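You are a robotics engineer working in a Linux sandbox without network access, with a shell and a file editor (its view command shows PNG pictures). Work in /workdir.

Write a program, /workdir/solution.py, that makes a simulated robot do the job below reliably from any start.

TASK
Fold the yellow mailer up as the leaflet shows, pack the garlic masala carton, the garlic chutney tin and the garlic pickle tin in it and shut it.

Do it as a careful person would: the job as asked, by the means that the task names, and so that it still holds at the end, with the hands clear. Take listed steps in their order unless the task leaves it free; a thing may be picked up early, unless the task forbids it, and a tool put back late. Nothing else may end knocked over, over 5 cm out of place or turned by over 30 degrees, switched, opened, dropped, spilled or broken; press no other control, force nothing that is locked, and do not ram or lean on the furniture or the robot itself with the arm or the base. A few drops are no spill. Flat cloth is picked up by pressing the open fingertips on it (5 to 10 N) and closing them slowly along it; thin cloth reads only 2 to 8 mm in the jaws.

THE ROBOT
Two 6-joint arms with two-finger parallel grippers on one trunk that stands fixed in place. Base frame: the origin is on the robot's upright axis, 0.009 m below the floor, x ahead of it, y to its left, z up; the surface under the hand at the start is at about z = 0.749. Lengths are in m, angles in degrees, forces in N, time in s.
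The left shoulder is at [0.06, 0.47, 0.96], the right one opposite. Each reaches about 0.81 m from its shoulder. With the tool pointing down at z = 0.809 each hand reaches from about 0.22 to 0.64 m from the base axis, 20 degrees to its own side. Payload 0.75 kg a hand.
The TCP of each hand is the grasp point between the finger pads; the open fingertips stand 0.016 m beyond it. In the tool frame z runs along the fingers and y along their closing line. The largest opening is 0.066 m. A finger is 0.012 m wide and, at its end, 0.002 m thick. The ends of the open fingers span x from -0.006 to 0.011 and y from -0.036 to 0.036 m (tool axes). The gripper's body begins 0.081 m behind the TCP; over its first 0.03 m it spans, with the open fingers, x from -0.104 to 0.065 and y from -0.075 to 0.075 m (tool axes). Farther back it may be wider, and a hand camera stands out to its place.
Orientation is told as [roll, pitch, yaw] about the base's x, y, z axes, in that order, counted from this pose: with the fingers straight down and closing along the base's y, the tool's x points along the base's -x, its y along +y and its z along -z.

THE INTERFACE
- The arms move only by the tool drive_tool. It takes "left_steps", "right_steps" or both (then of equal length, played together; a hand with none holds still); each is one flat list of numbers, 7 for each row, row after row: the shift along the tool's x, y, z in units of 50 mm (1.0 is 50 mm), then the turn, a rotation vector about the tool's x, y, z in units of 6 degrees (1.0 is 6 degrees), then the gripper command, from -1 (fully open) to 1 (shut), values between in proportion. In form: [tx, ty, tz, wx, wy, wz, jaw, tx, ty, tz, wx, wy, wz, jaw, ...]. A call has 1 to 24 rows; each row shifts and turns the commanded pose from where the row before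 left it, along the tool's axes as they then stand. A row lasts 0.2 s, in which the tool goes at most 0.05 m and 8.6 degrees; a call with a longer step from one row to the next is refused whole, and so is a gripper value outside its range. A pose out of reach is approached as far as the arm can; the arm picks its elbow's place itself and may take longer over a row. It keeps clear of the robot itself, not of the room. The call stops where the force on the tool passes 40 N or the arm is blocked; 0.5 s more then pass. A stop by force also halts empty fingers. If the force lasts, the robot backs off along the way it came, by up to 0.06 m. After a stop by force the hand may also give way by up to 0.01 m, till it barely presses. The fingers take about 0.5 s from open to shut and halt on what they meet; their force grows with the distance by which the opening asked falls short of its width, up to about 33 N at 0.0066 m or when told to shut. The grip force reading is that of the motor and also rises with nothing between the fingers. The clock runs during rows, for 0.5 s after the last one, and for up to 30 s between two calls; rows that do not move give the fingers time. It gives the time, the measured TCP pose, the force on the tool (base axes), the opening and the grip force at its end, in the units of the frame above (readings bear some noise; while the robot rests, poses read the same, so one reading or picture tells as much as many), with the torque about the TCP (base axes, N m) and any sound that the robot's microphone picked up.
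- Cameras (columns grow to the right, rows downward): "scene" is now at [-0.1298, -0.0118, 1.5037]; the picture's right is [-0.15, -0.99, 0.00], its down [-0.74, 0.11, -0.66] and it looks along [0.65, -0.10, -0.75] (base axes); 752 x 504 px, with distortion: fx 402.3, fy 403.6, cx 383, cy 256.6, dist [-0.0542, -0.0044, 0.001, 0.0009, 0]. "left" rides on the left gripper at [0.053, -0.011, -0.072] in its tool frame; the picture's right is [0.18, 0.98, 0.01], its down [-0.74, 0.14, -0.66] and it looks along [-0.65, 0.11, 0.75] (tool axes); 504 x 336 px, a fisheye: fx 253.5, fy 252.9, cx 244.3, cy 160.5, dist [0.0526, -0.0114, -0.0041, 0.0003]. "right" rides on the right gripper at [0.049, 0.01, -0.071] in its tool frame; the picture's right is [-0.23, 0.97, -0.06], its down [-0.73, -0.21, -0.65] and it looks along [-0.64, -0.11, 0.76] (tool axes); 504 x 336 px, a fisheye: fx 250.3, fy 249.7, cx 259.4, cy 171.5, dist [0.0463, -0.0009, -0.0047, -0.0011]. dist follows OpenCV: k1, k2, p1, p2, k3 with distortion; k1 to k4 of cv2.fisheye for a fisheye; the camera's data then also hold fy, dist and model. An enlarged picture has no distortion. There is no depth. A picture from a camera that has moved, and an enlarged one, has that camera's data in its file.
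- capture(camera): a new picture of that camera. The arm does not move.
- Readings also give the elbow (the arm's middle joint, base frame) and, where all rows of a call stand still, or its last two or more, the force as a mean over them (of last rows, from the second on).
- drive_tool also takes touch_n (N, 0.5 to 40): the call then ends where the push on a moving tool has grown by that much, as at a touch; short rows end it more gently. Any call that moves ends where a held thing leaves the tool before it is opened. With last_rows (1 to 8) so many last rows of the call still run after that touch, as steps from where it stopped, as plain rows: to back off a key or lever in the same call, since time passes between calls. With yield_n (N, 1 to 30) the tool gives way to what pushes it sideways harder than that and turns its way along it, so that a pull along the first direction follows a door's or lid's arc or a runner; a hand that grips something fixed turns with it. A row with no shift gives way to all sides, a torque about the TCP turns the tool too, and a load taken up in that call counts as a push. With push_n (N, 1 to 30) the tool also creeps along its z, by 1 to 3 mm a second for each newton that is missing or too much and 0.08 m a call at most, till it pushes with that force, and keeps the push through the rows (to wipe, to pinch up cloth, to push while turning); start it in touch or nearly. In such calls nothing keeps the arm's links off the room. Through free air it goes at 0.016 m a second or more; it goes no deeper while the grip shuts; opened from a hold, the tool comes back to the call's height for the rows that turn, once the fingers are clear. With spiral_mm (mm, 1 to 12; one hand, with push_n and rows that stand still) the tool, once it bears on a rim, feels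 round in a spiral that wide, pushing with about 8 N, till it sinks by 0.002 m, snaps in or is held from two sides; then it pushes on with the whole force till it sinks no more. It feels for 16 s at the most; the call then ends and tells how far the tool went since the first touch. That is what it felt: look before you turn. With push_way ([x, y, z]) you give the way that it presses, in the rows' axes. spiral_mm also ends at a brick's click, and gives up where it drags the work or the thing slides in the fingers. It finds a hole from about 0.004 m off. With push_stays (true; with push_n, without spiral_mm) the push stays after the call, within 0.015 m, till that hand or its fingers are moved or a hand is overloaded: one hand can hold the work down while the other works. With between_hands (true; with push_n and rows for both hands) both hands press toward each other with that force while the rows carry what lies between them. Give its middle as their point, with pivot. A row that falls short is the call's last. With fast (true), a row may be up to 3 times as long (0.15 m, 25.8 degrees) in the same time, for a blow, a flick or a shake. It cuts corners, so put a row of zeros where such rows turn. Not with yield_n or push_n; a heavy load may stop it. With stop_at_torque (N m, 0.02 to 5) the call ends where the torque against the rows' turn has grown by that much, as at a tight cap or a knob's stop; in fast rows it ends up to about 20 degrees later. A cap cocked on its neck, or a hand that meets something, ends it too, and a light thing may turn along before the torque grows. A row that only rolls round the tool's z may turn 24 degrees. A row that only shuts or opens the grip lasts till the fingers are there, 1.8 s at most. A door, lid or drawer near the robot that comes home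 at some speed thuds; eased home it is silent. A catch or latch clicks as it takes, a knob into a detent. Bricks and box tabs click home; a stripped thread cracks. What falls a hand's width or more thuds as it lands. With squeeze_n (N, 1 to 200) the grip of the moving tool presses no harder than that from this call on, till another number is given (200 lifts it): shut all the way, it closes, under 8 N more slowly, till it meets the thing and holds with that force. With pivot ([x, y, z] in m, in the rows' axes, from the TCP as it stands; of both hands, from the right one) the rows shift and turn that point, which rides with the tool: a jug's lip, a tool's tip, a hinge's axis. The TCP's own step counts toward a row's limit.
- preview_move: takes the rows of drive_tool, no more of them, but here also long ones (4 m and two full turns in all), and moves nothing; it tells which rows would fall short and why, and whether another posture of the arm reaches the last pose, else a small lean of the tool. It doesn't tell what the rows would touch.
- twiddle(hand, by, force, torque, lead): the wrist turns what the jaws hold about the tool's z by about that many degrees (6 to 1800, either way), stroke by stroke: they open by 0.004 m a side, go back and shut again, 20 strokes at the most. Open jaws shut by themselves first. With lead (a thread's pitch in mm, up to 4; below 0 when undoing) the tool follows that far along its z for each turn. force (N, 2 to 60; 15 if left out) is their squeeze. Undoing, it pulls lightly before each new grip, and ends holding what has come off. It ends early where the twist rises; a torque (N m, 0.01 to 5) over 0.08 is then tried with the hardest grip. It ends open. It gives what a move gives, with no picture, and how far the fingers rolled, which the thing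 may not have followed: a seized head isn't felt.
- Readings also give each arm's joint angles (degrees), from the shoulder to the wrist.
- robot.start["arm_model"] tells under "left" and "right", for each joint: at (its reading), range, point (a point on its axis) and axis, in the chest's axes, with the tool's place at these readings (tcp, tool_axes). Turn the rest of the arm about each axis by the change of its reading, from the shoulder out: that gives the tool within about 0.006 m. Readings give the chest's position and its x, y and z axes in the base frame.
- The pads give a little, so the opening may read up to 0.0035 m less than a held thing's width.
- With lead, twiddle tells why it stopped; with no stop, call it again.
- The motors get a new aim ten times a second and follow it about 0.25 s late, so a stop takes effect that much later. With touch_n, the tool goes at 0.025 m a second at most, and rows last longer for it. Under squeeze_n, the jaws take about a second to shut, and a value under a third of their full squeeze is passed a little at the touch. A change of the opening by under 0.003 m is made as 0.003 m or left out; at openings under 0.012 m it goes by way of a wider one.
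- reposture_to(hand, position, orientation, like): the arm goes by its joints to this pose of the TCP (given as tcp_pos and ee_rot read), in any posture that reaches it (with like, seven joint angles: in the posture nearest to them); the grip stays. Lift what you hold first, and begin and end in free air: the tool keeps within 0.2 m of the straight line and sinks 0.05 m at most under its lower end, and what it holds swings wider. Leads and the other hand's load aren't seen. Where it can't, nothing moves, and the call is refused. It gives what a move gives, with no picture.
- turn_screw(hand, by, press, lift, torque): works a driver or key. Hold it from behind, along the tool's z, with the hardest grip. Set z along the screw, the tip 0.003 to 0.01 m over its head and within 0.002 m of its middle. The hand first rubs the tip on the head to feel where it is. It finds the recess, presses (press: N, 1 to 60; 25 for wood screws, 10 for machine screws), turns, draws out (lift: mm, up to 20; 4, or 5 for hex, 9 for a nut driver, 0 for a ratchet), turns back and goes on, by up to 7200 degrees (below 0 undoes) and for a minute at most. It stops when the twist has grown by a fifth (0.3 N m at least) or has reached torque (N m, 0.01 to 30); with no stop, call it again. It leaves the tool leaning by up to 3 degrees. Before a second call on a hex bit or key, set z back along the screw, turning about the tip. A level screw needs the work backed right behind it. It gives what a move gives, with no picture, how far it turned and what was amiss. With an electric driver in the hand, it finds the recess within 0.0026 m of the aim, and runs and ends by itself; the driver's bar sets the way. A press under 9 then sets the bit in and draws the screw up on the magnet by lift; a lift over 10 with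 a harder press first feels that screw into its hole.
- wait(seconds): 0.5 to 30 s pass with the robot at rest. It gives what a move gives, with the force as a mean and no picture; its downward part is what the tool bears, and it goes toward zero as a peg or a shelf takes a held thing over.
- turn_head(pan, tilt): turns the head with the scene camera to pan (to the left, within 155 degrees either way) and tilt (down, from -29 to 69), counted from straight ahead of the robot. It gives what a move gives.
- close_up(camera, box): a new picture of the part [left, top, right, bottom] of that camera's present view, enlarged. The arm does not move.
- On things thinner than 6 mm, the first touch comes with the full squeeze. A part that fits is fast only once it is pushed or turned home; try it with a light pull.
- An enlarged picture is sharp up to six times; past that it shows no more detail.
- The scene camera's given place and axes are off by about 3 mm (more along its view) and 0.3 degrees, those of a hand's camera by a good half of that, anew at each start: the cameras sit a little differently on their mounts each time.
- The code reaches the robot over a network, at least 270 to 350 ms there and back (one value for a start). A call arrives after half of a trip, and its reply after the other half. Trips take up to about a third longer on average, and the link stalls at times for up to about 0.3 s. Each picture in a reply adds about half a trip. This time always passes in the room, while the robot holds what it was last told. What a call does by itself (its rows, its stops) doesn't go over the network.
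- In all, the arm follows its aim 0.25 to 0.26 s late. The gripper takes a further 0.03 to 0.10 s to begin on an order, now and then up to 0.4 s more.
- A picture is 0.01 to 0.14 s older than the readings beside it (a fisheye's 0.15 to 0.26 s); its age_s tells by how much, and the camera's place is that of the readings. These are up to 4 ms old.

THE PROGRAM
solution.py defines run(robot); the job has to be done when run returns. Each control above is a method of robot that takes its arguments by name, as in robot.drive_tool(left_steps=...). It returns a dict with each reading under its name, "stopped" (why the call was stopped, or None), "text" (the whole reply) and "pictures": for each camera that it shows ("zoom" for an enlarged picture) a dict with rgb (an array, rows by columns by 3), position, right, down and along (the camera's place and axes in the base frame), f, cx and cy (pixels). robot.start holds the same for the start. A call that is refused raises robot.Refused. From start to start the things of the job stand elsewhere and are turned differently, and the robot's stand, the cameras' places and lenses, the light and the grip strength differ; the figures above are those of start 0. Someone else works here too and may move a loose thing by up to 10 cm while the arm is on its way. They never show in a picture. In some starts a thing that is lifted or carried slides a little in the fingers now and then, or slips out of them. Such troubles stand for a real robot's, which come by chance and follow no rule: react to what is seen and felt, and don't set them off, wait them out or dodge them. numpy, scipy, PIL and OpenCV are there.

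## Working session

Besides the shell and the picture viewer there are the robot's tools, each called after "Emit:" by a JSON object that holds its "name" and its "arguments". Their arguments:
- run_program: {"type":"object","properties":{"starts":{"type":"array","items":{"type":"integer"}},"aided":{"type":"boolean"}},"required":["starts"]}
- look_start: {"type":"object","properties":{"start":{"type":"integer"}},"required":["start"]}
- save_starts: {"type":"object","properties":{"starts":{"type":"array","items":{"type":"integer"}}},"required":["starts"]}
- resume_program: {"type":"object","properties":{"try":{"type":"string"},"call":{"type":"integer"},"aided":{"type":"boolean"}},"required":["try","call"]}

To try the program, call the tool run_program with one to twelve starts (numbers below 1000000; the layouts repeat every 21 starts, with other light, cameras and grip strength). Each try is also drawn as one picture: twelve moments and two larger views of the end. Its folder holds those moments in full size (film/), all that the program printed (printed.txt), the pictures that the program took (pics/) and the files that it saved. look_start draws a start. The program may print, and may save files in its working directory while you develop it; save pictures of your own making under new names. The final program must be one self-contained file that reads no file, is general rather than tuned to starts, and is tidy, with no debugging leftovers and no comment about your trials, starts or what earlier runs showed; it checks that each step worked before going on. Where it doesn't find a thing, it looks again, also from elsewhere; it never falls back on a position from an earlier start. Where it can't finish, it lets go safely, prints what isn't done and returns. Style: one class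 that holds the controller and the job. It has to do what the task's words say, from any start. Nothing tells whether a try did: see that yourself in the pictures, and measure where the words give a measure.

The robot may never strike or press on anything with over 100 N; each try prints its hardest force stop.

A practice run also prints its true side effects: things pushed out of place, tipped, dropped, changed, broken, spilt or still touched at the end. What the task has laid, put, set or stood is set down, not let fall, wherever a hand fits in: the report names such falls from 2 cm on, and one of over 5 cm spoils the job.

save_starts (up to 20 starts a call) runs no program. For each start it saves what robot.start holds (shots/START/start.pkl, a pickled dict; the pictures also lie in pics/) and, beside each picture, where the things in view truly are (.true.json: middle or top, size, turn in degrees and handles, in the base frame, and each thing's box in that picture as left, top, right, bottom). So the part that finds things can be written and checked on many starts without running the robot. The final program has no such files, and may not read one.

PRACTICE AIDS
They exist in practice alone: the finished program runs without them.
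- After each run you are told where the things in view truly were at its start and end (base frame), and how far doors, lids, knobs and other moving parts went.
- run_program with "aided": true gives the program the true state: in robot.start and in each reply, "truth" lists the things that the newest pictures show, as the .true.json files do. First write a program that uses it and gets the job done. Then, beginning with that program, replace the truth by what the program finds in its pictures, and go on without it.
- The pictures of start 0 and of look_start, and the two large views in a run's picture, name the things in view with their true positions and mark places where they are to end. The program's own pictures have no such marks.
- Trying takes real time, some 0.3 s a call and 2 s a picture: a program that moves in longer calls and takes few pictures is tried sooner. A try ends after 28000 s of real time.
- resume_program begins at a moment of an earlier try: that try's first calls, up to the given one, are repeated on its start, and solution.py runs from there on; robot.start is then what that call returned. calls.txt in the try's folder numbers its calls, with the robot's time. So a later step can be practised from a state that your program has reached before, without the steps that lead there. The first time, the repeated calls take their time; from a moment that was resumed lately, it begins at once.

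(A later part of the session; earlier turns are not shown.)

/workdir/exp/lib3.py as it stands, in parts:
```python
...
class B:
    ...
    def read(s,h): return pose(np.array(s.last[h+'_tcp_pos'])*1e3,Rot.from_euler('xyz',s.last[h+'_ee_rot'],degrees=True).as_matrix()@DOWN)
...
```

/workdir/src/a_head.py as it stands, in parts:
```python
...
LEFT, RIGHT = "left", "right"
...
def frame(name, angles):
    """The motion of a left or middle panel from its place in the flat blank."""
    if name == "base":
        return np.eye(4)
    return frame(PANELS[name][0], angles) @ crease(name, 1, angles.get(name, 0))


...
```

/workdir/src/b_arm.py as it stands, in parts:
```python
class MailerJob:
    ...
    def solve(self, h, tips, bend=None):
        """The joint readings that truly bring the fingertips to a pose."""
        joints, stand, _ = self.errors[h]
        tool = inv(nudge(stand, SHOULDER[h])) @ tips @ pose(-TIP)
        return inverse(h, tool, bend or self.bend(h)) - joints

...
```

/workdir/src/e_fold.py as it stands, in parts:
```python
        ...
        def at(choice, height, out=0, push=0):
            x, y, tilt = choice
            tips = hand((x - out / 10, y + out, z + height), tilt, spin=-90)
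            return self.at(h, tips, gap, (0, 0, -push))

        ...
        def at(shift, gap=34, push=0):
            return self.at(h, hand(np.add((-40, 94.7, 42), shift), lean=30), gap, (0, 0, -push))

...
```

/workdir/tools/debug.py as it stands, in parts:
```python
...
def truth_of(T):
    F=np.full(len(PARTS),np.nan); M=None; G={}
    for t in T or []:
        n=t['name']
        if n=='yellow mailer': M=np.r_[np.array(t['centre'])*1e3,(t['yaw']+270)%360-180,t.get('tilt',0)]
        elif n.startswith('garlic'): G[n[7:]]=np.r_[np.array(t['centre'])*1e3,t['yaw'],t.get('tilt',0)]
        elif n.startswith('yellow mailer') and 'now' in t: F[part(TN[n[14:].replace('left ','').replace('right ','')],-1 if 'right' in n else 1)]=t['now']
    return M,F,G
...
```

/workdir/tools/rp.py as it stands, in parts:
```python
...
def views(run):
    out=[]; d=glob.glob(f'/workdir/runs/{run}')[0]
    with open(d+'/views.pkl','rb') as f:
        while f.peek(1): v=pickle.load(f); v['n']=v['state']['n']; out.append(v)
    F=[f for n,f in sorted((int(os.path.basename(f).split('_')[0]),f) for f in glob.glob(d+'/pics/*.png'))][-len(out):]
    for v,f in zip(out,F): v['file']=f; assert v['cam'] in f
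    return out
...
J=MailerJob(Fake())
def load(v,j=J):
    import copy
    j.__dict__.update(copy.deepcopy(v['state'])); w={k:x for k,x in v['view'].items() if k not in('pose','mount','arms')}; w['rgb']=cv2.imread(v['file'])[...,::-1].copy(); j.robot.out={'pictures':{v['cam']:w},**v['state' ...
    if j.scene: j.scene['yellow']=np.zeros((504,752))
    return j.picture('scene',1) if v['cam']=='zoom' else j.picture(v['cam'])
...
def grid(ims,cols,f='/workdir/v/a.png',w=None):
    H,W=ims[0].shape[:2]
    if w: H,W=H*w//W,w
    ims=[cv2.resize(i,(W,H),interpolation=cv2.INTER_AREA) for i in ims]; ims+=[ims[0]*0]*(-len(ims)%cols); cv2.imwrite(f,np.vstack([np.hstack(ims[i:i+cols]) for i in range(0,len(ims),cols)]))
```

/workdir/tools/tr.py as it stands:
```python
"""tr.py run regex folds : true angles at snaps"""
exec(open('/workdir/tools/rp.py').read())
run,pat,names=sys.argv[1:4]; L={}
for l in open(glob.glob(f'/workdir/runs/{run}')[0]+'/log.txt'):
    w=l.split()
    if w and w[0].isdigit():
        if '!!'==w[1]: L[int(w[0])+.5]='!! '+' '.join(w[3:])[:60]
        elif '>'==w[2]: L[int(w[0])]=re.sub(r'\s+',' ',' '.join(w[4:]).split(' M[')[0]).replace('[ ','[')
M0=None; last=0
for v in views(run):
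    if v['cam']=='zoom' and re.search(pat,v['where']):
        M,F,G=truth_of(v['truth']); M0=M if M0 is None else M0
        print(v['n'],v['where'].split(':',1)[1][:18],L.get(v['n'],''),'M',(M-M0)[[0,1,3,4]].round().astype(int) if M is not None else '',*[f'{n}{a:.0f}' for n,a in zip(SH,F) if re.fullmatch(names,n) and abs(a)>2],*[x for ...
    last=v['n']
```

```bash
cd /workdir && cat > /tmp/t.py <<'E'
exec(open('/workdir/tools/rp.py').read())
for v in views('054_start5'):
    if v['n'] in(405,): print(v['n'],v['state']['reply']['text'],list(v['state']['reply']))
    if v['n'] in(403,407,409,411,413,415,417,419,421):
        r=v['state']['reply']; print(v['n'],r['left_ft_force'],r['left_joint angles'],[l for l in r['text'].split('\n') if not re.match('left|right|clock|chest|head',l)],truth_of(v['truth'])[1][-4::2])
grid([cv2.imread(v['file']) for v in views('054_start5') if v['n'] in(357,405,407,409,415,419)],3,w=500)
E
python /tmp/t.py
```

```text
403 [2.0, -3.6, 1.9] [60.0, 34.2, 0.0, 100.4, -17.5, 39.4, 78.4] [] [ 74.5 105.7]
405 clock: 883.2
left_tcp_pos: [0.3218, 0.0935, 0.7687]
left_ee_rot: [-2.5, -13.2, 6.2]
left_ft_force: [-5.7, 10.0, 38.7]
left_ft_torque: [0.27, -0.02, -0.17]
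left_gripper_width: 0.0085
left_grasp_force: 27.7
left_joint angles: [60.0, 34.2, 0.0, 100.5, -17.7, 38.9, 79.0]
left_elbow: [0.169, 0.2809, 1.174]
right_tcp_pos: [0.3377, -0.1092, 0.8156]
right_ee_rot: [4.0, -13.8, 89.8]
right_ft_force: [4.4, 4.8, 0.6]
right_ft_torque: [-0.09, 0.24, -0.01]
right_gripper_width: 0.04
right_grasp_force: 0.0
right_joint angles: [47.1, 28.1, 0.0, 100.6, 17.4, 45.2, -54.9]
right_elbow: [0.192, -0.3279, 1.1969]
left joints allow a turn about the tool's z of: [250.0, -90.0]
chest position: [-0.0004, -0.0, 0.96]
chest axes: [[1.0, 0.0, 0.0004], [0.0, 1.0, 0.0], [-0.0004, 0.0, 1.0]]
head pan, tilt: [0.0, 52.1] ['stopped', 'text', 'clock', 'left_tcp_pos', 'left_ee_rot', 'left_ft_force', 'left_ft_torque', 'left_gripper_width', 'left_grasp_force', 'left_joint angles', 'left_elbow', 'right_tcp_pos', 'right_ee_rot', 'right_ft_force', 'right_ft_torque', 'right_gripper_width', 'right_grasp_force', 'right_joint angles', 'right_elbow', "left joints allow a turn about the tool's z of", 'chest position', 'chest axes', 'head pan, tilt']
407 [2.9, -4.9, -10.9] [59.8, 32.7, 0.0, 100.4, -18.4, 40.2, 77.7] [] [ 78.7 101.6]
409 [2.8, -4.4, -5.6] [59.9, 31.9, 0.0, 100.4, -18.5, 39.6, 78.1] [] [ 78.5 100.8]
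411 [0.0, 0.0, -5.9] [59.9, 24.4, 0.0, 98.9, -15.9, 47.5, 74.4] [] [ 78.5 100.8]
413 [-0.1, -0.2, -7.2] [59.9, 24.4, 0.0, 98.7, -15.5, 47.7, 73.9] [] [ 78.5 100.8]
415 [-2.3, 4.7, 13.2] [60.1, 28.3, 0.0, 99.8, -13.3, 45.8, 76.2] [] [ 78.5 100.8]
417 [1.4, -2.2, -6.2] [60.3, 25.3, 0.0, 98.3, -15.0, 48.2, 74.6] [] [ 78.5 100.8]
419 [-1.4, 2.6, 4.4] [61.1, 30.3, 0.0, 97.3, -18.8, 42.8, 78.2] ['stops so far: 1, the hardest at 48 N', 'stopped in row 14 (left hand): the force on the tool passed its limit at 48 N (the readings are from after the stop); the commanded pose is now the measured one'] [93.9 86.2]
421 [2.1, -4.5, 12.7] [60.4, 35.6, 0.0, 99.4, -17.1, 39.5, 79.6] ['stops so far: 1, the hardest at 48 N'] [94.  85.4]
```

```bash
cd /workdir && cat > /tmp/t.py <<'E'
exec(open('/workdir/tools/rp.py').read())
V={v['n']:v for v in views('054_start5')}
load(V[357]); h=LEFT; name,grip=J.pinched[h]; print(J.errors[h],J.droop)
for o,t in np.linspace((3,39),(45,30),10): print(J.solve(h,J.at(h,frame(name,{'outer':o,'top':t})@grip)[0]))
E
python /tmp/t.py; grep -rhoE "[^.;]*out of reach[^']*" runs/0[0-4]*/printed.txt | sed -E 's/[0-9.]+/N/g' | sort | uniq -c | sort -rn | head -5 | cut -c1-300
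```

```text
[[ 0.8  0.   0.3 -2.4  0.4 -0.9]
 [ 6.  -2.7  3.8  0.1 -0.3 -0. ]
 [-0.1  2.1 -2.5 -0.  -0.2  0. ]] {'left': array([-0. ,  0.2,  0.6,  0.3, -0.7, -0.2]), 'right': array([ 0.1,  0.9, -0.1, -0.1,  0.2,  0.2])}
[ 27.7  26.1 142.5 133.7  41.3 -90.1]
[ 30.   22.4 141.8 132.   34.4 -86. ]
[ 32.5  19.1 140.6 128.6  27.5 -80.4]
[ 35.   16.4 139.  122.2  20.9 -72.1]
[ 37.4  14.4 136.9 109.7  15.  -57.9]
[ 39.9  13.  134.4  84.8  10.7 -31.7]
[ 42.3  12.3 131.5  47.9  10.3   6.4]
[ 44.6  12.1 128.4  20.3  13.7  34.9]
[ 46.8  12.4 124.9   6.   18.9  49.9]
[ 48.9  13.3 121.2  -1.7  24.6  58.1]
     58   ! ['right hand out of reach, approached as far as the arm can: row N (row N: joint N at its end (N is at the shoulder); short by N m and N degrees)
     12   ! ["right hand out of reach, approached as far as the arm can: row N (row N: the arm would meet the robot
      2   ! ["left hand out of reach, approached as far as the arm can: row N (row N: the arm would meet the robot
      1   ! ['left hand out of reach, approached as far as the arm can: row N (row N: joint N at its end (N is at the shoulder); short by N m and N degrees)
      1   ! ["left hand out of reach, approached as far as the arm can: row N (row N: the arm can
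```

View /workdir/v/a.png

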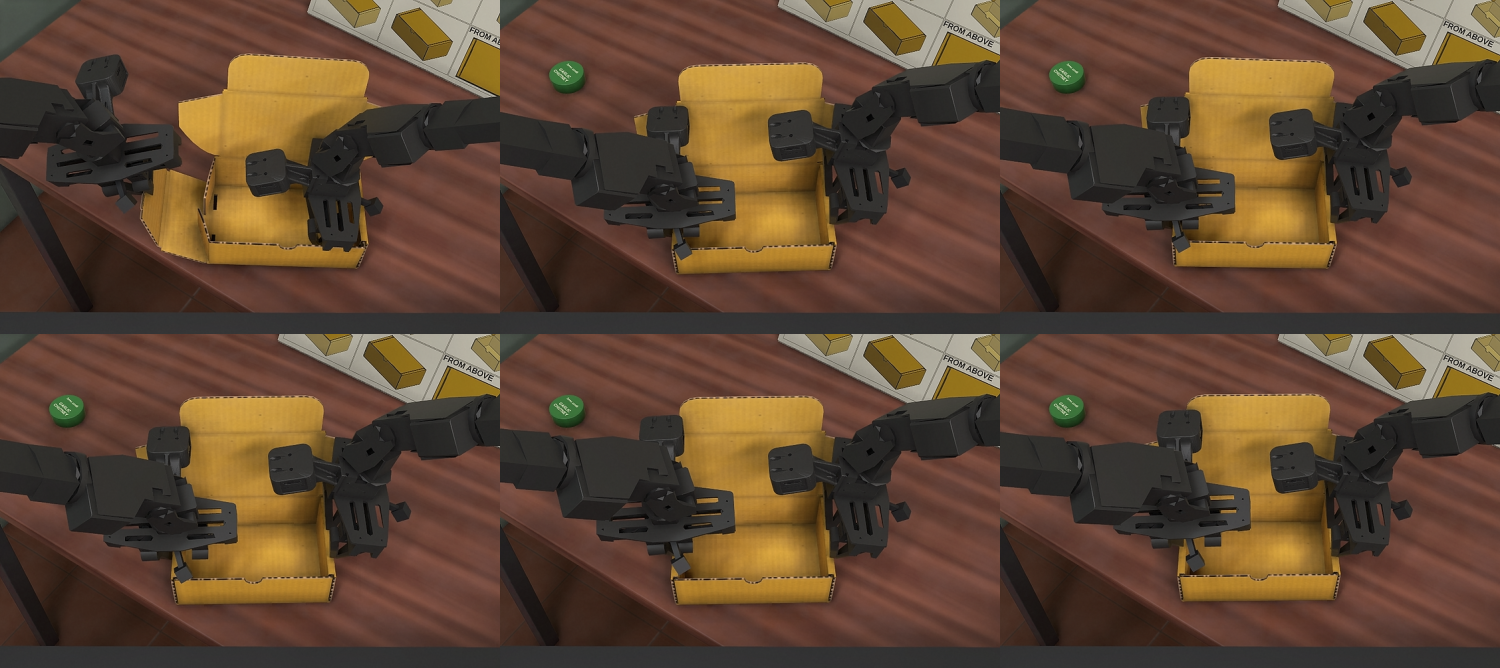

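```bash
cd /workdir
grep -rhoE "out of reach.*" runs/0[0-4]*/printed.txt | sed -E 's/[0-9.]+/N/g' | sort | uniq -c | sort -rn | head -4 | cut -c1-420
```

```text
     59 out of reach, approached as far as the arm can: row N (row N: joint N at its end (N is at the shoulder); short by N m and N degrees)']
     14 out of reach, approached as far as the arm can: row N (row N: the arm would meet the robot's body; short by N m and N degrees)"]
      1 out of reach, approached as far as the arm can: row N (row N: the arm can't take that pose from this posture; short by N m and N degrees)"]
```

```bash
cd /workdir && wc -l src/*.py tools/*
```

```text
     208 src/a_head.py
     198 src/b_arm.py
     276 src/c_eyes.py
     238 src/d_goods.py
     463 src/e_fold.py
      10 tools/build.py
      12 tools/cal1.py
      16 tools/calfit.py
      86 tools/debug.py
      74 tools/dry.py
       3 tools/dryall.sh
       7 tools/ed.py
      51 tools/flatfit.py
      15 tools/fric.py
      32 tools/geo.py
      21 tools/geo2.py
      17 tools/kin.py
       4 tools/last.sh
   69433 tools/layouts.pkl
       2 tools/lg.sh
      11 tools/met.py
      46 tools/mk.py
      62 tools/mk3.py
      11 tools/mont.py
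      14 tools/park.py
      13 tools/rect.py
      30 tools/rp.py
      18 tools/t1.py
      23 tools/t2.py
       9 tools/tab.py
      14 tools/tr.py
   71417 total
```

```bash
cd /workdir && cat src/a_head.py src/b_arm.py
```

```text
"""Fold a roll-end mailer from its flat blank, pack three goods in it and shut it.

Lengths are in mm, angles in degrees and forces in N. The mailer's frame has its origin in the
middle of the base panel, x toward the lid and z up. Moves on the mailer are written for the left
hand and mirrored for the right one. Card springs back, so each crease is folded far beyond its
right angle, held there and eased back.
"""
import cv2
import numpy as np
from numpy.linalg import inv, norm
from scipy.ndimage import map_coordinates
from scipy.optimize import least_squares
from scipy.spatial.transform import Rotation

LEFT, RIGHT = "left", "right"
SIDE = {LEFT: 1, RIGHT: -1}
OTHER = {LEFT: RIGHT, RIGHT: LEFT}

# The robot. Its deck reaches out to DECK[0] and up to DECK[1].
DOWN = np.diag([-1.0, 1.0, -1.0])
SHOULDER = {h: np.array([60.0, 470.0 * side, 960.0]) for h, side in SIDE.items()}
UPPER_ARM, FOREARM, WRIST = np.array([59.55, 0.0, 300.0]), 300.0, 199.7
TIP = np.array([2.5, 0.0, 16.0])
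DECK = (178, 833)
OPEN = 66
HOME = (5, -20, 125)
JOINT_RANGE = np.array([[-175, -104, 12, -175, -105, -175], [175, 70, 165, 175, 126, 175]])
JOINT_STIFFNESS = np.array([43, 265, 227, 10, 37, 10.4])
FINGER_EDGES = np.array([[(-8.9, 35.0, -3.45), (-2.5, 33.25, 14.55)],
                         [(-1.0, 33.05, 16.45), (6.7, 33.05, 16.45)],
                         [(8.4, 36.0, 14.55), (12.1, 43.5, -3.45)]])
FINGER_BALLS = np.array([(2, 2, 10, 7), (1, 7, -6, 13), (-1, 13, -28, 21), (-2, 14, -56, 30)])
HAND_BALLS = np.array([(0, -55, -90, 24), (0, 55, -90, 24), (0, -22, -90, 30), (0, 22, -90, 30),
                       (51, 0, -72, 20), (-45, 0, -100, 22), (-85, 0, -110, 33),
                       (0, 0, -130, 40), (0, 0, -165, 40)])

# The goods, in the order of packing: colour channel, height, corner of the tray, lean of the hand.
CARTON = "masala carton"
GOODS = {"pickle tin": (2, 24, (1, -1), 25),
         "chutney tin": (1, 21, (-1, -1), 0),
         CARTON: (0, 20, (0, 1), 10)}

# The blank's panels: parent, distance and direction of the crease, outline on the left half.
EAR = [(121.5, 95), (119, 127), (106, 151), (69.5, 151), (65.8, 147.5), (65.8, 95)]
SLOT = [(19.5, 88.8), (19.5, 93.8), (45, 93.8), (45, 88.8)]
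PANELS = {
    "base": (None, 0, 0, [(61.5, 98.1), (-61.5, 98.1)]),
    "back": ("base", 61.5, 0, [(124.8, 95), (61.5, 95)]),
    "front": ("base", 61.5, 180, [(-61.5, 95), (-124, 95), (-124, 11), (-116, 8), (-113, 1)]),
    "lid": ("back", 124.8, 0, [(244.8, 87), (124.8, 87)]),
    "flap": ("lid", 244.8, 0, [(300.3, 62), (298.8, 69.7), (294.4, 76.1), (288, 80.5),
                               (280, 82), (244.8, 82)]),
    "wing": ("lid", 87, 90, [(237.5, 87), (217, 140), (176.5, 140), (150, 122), (139, 112),
                             (131, 100), (127, 87)]),
    "back_ear": ("back", 95, 90, EAR),
    "front_ear": ("front", 95, 90, [(-x, y) for x, y in EAR[::-1]]),
    "outer": ("base", 98.1, 90, [(61.5, 98.1), (61.5, 161.3), (-61.5, 161.3), (-61.5, 98.1)]),
    "top": ("outer", 161.3, 90, [(58.5, 161.3), (58.5, 168.1), (-58.5, 168.1), (-58.5, 161.3)]),
    "inner": ("top", 168.1, 90, [(58.5, 168.1), (55.5, 228), (-55.5, 228), (-58.5, 168.1)]),
}
PARTS = [(name, side) for name, panel in PANELS.items() for side in (1, -1)
         if side == 1 or panel[2] == 90]


def cos(angle):
    return np.cos(np.radians(angle))


def sin(angle):
    return np.sin(np.radians(angle))


def bearing(x, y):
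    return np.degrees(np.arctan2(y, x))


def unit(vectors):
    return vectors / (norm(vectors, axis=-1, keepdims=True) + 1e-9)


def rot(axis, angle):
    c, s = cos(angle), sin(angle)
    return np.array({"x": [[1, 0, 0], [0, c, -s], [0, s, c]],
                     "y": [[c, 0, s], [0, 1, 0], [-s, 0, c]],
                     "z": [[c, -s, 0], [s, c, 0], [0, 0, 1]]}[axis])


def to_turn(matrix):
    return Rotation.from_matrix(matrix).as_rotvec(degrees=True)


def from_turn(vector):
    return Rotation.from_rotvec(vector, degrees=True).as_matrix()


def pose(position=(0, 0, 0), axes=np.eye(3)):
    matrix = np.eye(4)
    matrix[:3, :3], matrix[:3, 3] = axes, position
    return matrix


def apply(matrix, points):
    return np.asarray(points) @ matrix[:3, :3].T + matrix[:3, 3]


def heading(matrix):
    return bearing(*matrix[:2, 0])


def nudge(change, pivot=np.zeros(3)):
    """The rigid motion that turns by change[3:6] about the pivot and shifts by change[:3]."""
    axes = from_turn(change[3:6])
    return pose(pivot - axes @ pivot + change[:3], axes)


def difference(a, b):
    """Shift and turn from pose a to pose b."""
    return np.r_[b[:3, 3] - a[:3, 3], to_turn(b[:3, :3] @ a[:3, :3].T)]


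def blend(a, b, share):
    return nudge(difference(a, b) * share, a[:3, 3]) @ a


def steps_between(a, b, step, turn):
    change = difference(a, b)
    return max(norm(change[:3]) / step, norm(change[3:]) / turn, 0.1)


def hand(point=(0, 0, 0), tilt=0, toward=90, spin=0, lean=0):
    """Fingertips at a point: spun, tilted toward a direction, then leaned toward the front."""
    axes = rot("y", -lean) @ rot("z", toward - 90) @ rot("x", -tilt) @ rot("z", spin)
    return pose(point, axes @ DOWN)


def forward(h, q):
    """The tool's pose and the elbow's place at these joint angles."""
    axes = rot("z", -SIDE[h] * q[0]) @ rot("y", q[1])
    elbow = SHOULDER[h] + axes @ UPPER_ARM
    axes = axes @ rot("y", q[2])
    wrist = elbow + axes[:, 2] * FOREARM
    axes = axes @ rot("z", -SIDE[h] * q[3]) @ rot("y", q[4]) @ rot("z", -SIDE[h] * q[5])
    return pose(wrist + axes[:, 2] * WRIST, axes), elbow


def inverse(h, tool, bend):
    """Joint angles for a tool pose, with the wrist bent down (bend 1) or up (bend -1)."""
    x, y, z = tool[:3, 3] - tool[:3, 2] * WRIST - SHOULDER[h]
    far, slope, upper = norm([x, y, z]), bearing(z, np.hypot(x, y)), norm(UPPER_ARM)

    def corner(a, b):
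        return np.degrees(np.arccos(np.clip((a * a + far * far - b * b) / (2 * a * far), -1, 1)))

    shoulder = slope - corner(upper, FOREARM) - bearing(UPPER_ARM[2], UPPER_ARM[0])
    forearm = slope + corner(FOREARM, upper)
    rest = bend * (rot("z", bearing(x, y)) @ rot("y", forearm)).T @ tool[:3, :3]
    return np.array([-SIDE[h] * bearing(x, y), shoulder, forearm - shoulder,
                     -SIDE[h] * bearing(rest[0, 2], rest[1, 2]),
                     bend * np.degrees(np.arccos(np.clip(bend * rest[2, 2], -1, 1))),
                     -SIDE[h] * bearing(-rest[2, 0], rest[2, 1])])


def crease(name, side, angle):
    """The motion of a panel against its parent."""
    _, distance, direction, _ = PANELS[name]
    along = rot("z", direction * side)
    axes = along @ rot("y", -angle) @ along.T
    return pose(distance * (along[:, 0] - axes @ along[:, 0]), axes)


def frame(name, angles):
    """The motion of a left or middle panel from its place in the flat blank."""
    if name == "base":
        return np.eye(4)
    return frame(PANELS[name][0], angles) @ crease(name, 1, angles.get(name, 0))


def part(name, side):
    return PARTS.index((name, side if PANELS[name][2] == 90 else 1))


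def project(view, points):
    seen = apply(inv(view["pose"]), points)
    flat = seen[..., :2] / np.maximum(seen[..., 2:], 1)
    if "dist" in view:
        radius = norm(flat, axis=-1, keepdims=True) + 1e-9
        if view["model"] == "fisheye":
            angle = np.arctan(radius)
            flat *= angle / radius * np.polyval([*view["dist"][::-1], 1], angle ** 2)
        else:
            flat *= np.polyval([*view["dist"][1::-1], 1], np.minimum(radius ** 2, 2.5))
    return flat * [view["f"], view.get("fy", view["f"])] + [view["cx"], view["cy"]]


def sample(image, pixels):
    return map_coordinates(image, [pixels[..., 1], pixels[..., 0]], order=1, cval=np.nan)


def find_edges(image, pixels, normals, reach):
    """How far along each normal the picture darkens most, and by what share it does."""
    offsets = np.linspace(-reach, reach, 41)
    line = pixels[:, None] + normals[:, None] * offsets[:, None]
    light, dark = sample(image, line - normals[:, None]), sample(image, line + normals[:, None])
    drop = np.nan_to_num(light - dark)
    best = np.arange(len(pixels)), (drop * (1 - 0.3 * (offsets / reach) ** 2)).argmax(1)
    return offsets[best[1]], drop[best] / (np.nan_to_num(light[best]) + 0.5)


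class MailerJob:
    """The arms' controller, the perception and the steps of the job."""

    def __init__(self, robot):
        self.robot = robot
        self.reply = robot.start
        self.clicks = 0
        self.aim = {h: self.reading(h) for h in SIDE}
        self.want = {h: self.joints(h) for h in SIDE}
        self.gap = {h: OPEN for h in SIDE}
        self.force = {h: np.zeros(3) for h in SIDE}
        self.sliding = {h: np.zeros(6) for h in SIDE}
        self.droop = {h: np.zeros(6) for h in SIDE}
        self.errors = {h: np.zeros((3, 6)) for h in SIDE}  # of the joints, the stand, the camera
        self.pinched = {}
        self.mailer = pose((330, 0, 745))
        self.folds = np.zeros(len(PARTS))
        self.goods = {}
        self.scene = self.table = self.leaflet = None
        self.build_blank()

    # ------------------------------------------------------------------ the arms

    def reading(self, h):
        axes = Rotation.from_euler("xyz", self.reply[h + "_ee_rot"], degrees=True).as_matrix()
        return pose(np.array(self.reply[h + "_tcp_pos"]) * 1e3, axes @ DOWN)

    def joints(self, h):
        return inverse(h, self.reading(h), 1 if self.reply[h + "_joint angles"][-2] > 0 else -1)

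    def width(self, h):
        return self.reply[h + "_gripper_width"] * 1e3

    def bend(self, h):
        return 1 if self.want[h][4] > 0 else -1

    def tool(self, h, q):
        """Where the tool truly is when the joints read q."""
        joints, stand, _ = self.errors[h]
        return nudge(stand, SHOULDER[h]) @ forward(h, q + joints)[0]

    def solve(self, h, tips, bend=None):
        """The joint readings that truly bring the fingertips to a pose."""
        joints, stand, _ = self.errors[h]
        tool = inv(nudge(stand, SHOULDER[h])) @ tips @ pose(-TIP)
        return inverse(h, tool, bend or self.bend(h)) - joints

    def tips(self, h):
        return self.tool(h, self.want[h]) @ pose(TIP)

    def at(self, h, tips, gap=0, force=(0, 0, 0), mailer=None):
        """A target (pose, opening, force) from one in the mailer's frame."""
        mirror = np.diag([1, SIDE[h], 1, 1])
        place = (self.mailer if mailer is None else mailer) @ mirror
        return place @ tips @ mirror, gap, place[:3, :3] @ force

    def by(self, h, shift=(0, 0, 0), back=0, gap=None):
        """The present target, shifted in the mailer's axes and drawn back along the fingers."""
        shift = self.mailer[:3, :3] @ (np.array(shift) * [1, SIDE[h], 1])
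        tips = pose(shift) @ self.tips(h) @ pose((0, 0, -back))
        return tips, self.gap[h] if gap is None else gap, np.zeros(3)

    def balls(self, h, q, gap):
        """Centres and radii of balls that cover the fingers, the hand and the forearm."""
        fingers = [(FINGER_BALLS + [0, gap / 2, 0, 0]) * [1, side, 1, 1] for side in (1, -1)]
        balls, tool = np.vstack([*fingers, HAND_BALLS]), self.tool(h, q)
        forearm = np.linspace(apply(tool, (0, 0, -WRIST)), forward(h, q)[1], 9)
        return np.vstack([apply(tool, balls[:, :3]), forearm]), np.r_[balls[:, 3], [36] * 9]

    def margin(self, h, tips, gap=OPEN, bend=1):
        """How far a pose keeps from the joints' ends, the deck, the table and the leaflet."""
        q = self.solve(h, tips, bend)
        centres, radii = self.balls(h, q, gap)
        rooms = [(centres[:, ::2] - DECK).max(1), centres[:, 2] - self.mailer[2, 3] + 10]
        if self.leaflet is not None:
            x, y, z = apply(inv(self.leaflet), centres).T
            rooms.append(np.maximum(0.25 * z - x, abs(y) - 230))
        return min((q - JOINT_RANGE[0]).min(), (JOINT_RANGE[1] - q).min(), abs(q[4]) - 12,
                   (np.array(rooms) - radii).min())

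    def move(self, ways, step=25, turn=6, **options):
        """Take each hand along straight lines through its targets."""
        ways = {h: way if isinstance(way, list) else [way] for h, way in ways.items()}
        now, plan = {h: (self.tips(h), self.gap[h], self.force[h]) for h in ways}, []
        for k in range(max(map(len, ways.values()))):
            goal = {h: way[min(k, len(way) - 1)] for h, way in ways.items()}
            count = np.ceil(max(max(steps_between(now[h][0], goal[h][0], step, turn),
                                    norm(goal[h][2] - now[h][2]) / 2) for h in ways))
            for share in np.arange(1, count + 1) / count:
                plan.append({h: (self.solve(h, blend(now[h][0], goal[h][0], share)),
                                 *(a + (b - a) * share for a, b in zip(now[h][1:], goal[h][1:])))
                             for h in ways})
            now = goal
        return self.play(plan, **options)

    def swing(self, ways, gap=None):
        """Take each arm through its postures, along straight lines of the joint angles."""
        paths = {h: [self.want[h]] for h in ways}
        for h, path in paths.items():
            for q in ways[h]:
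                tools = [forward(h, p)[0] for p in np.linspace(path[-1], q, 9)]
                count = max(8 * max(steps_between(a, b, 42, 7.8) for a, b in zip(tools, tools[1:])),
                            abs(q - path[-1]).max() / 14)
                path += list(np.linspace(path[-1], q, int(count) + 2)[1:])
        return self.play([{h: (path[min(k, len(path) - 1)], self.gap[h] if gap is None else gap,
                               np.zeros(3)) for h, path in paths.items()}
                          for k in range(1, max(map(len, paths.values())))])

    def command(self, h, q, force):
        """The pose to ask of the soft joints so that they reach q and push with the force."""
        self.sliding[h] = np.clip(self.sliding[h] + (q - self.want[h]) / 0.08, -1, 1)
        load = 0.2 + 0.5 * sin(q[1] + 11) + 0.25 * sin(q[1] + q[2])
        friction = np.array([0.15, load, 0.37, 0.22, 0.2, 0.18]) * self.sliding[h]
        sag = np.array([0, load - 0.38, -0.05, 0, 0.15, 0]) + self.droop[h]
        push = np.zeros(6)
        if force.any():
            ends = np.array([apply(forward(h, q + d)[0], TIP) for d in np.eye(7, 6) * 0.01])
            torque = (ends[:6] - ends[6]) / np.radians(0.01) @ force / 1e3
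            push = np.degrees(torque / JOINT_STIFFNESS)
        return forward(h, q + friction - sag + push)[0]

    def play(self, plan, still=0, free=False, **options):
        """Drive through a plan of (joints, opening, force); false if a force stopped it.

        With free, the plan ends in free air, and the joints' droop is learnt from it.
        """
        hands = list(plan[0])
        for _ in range(4):
            if self.send(self.rows(plan), still, options):
                break
            for h in hands:
                self.aim[h], self.want[h] = self.reading(h), self.joints(h)
                self.force[h] = np.zeros(3)
            if self.reply["stopped"] and "held thing" not in self.reply["text"]:
                return False
            off = [sum(norm(row[h][0] - self.want[h]) for h in hands) for row in plan]
            plan = plan[np.argmin(off) + 1:] or plan[-1:]
        for h in hands:
            lag = self.joints(h) - self.want[h]
            if abs(lag).max() > 25:
                raise RuntimeError(f"the {h} arm does not follow")
            if free:
                self.droop[h] = np.clip(self.droop[h] + 0.7 * lag, -1.5, 1.5)
        return True

    def rows(self, plan):
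        rows = {h: [] for h in plan[0]}
        for entry in plan:
            goals = {}
            for h, (q, gap, force) in entry.items():
                goals[h] = self.command(h, q, force)
                self.want[h], self.gap[h], self.force[h] = q, gap, force
            count = np.ceil(max(steps_between(self.aim[h], goals[h], 48, 8.4) for h in goals))
            for h, goal in goals.items():
                for left in np.arange(count, 0, -1):
                    aim = blend(self.aim[h], goal, 1 / left)
                    change, self.aim[h] = inv(self.aim[h]) @ aim, aim
                    rows[h].append([*change[:3, 3] / 50, *to_turn(change[:3, :3]) / 6,
                                    np.clip(1 - 2 * self.gap[h] / OPEN, -1, 1)])
        return rows

    def send(self, rows, still, options):
        """Play rows in as many calls as they take; false if one of them ended early."""
        rows = {h: np.array(some + [[0] * 6 + some[-1][6:]] * still) for h, some in rows.items()}
        for k in range(0, max(map(len, rows.values())), 24):
            steps = {h + "_steps": some[k:k + 24].ravel().tolist() for h, some in rows.items()}
            self.reply = self.robot.drive_tool(**steps, **options)
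            self.clicks += str(self.reply.get("heard")).count("click")
            if self.reply["stopped"] or any(words in self.reply["text"]
                                            for words in ("out of reach", "held thing")):
                return False
        return True

    def wait(self, seconds):
        self.reply = self.robot.wait(seconds=seconds)

    def home(self, *hands):
        away = [h for h in hands if norm(self.want[h][:3] - HOME) > 1]
        if away:
            self.swing({h: [np.r_[HOME, self.want[h][3:]]] for h in away})

    def go(self, h, target, bend=1):
        """Travel to a target in free air; the wrist makes its large turns at home."""
        q, gap = self.solve(h, target[0], bend), target[1]
        way = [np.r_[HOME, self.want[h][3:]], np.r_[HOME, q[3:]], q]
        if bend != self.bend(h):
            across = np.r_[HOME, 0, 25 * bend, (q[5] + self.want[h][5]) / 2]
            self.swing({h: [way.pop(0), across * [1, 1, 1, 1, -1, 1]]}, gap)
            self.want[h], self.aim[h] = across, forward(h, across)[0]
            turn = Rotation.from_matrix(self.aim[h][:3, :3] @ DOWN).as_euler("xyz", degrees=True)
            self.reply = self.robot.reposture_to(
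                hand=h, position=(self.aim[h][:3, 3] / 1e3).tolist(), orientation=turn.tolist(),
                like=np.insert(across, 2, 0).tolist())
        elif abs(q - self.want[h])[3:].max() < 50:
            way = [q]
        if not self.swing({h: way}, gap):
            raise RuntimeError(f"the {h} arm met something on its way")
```

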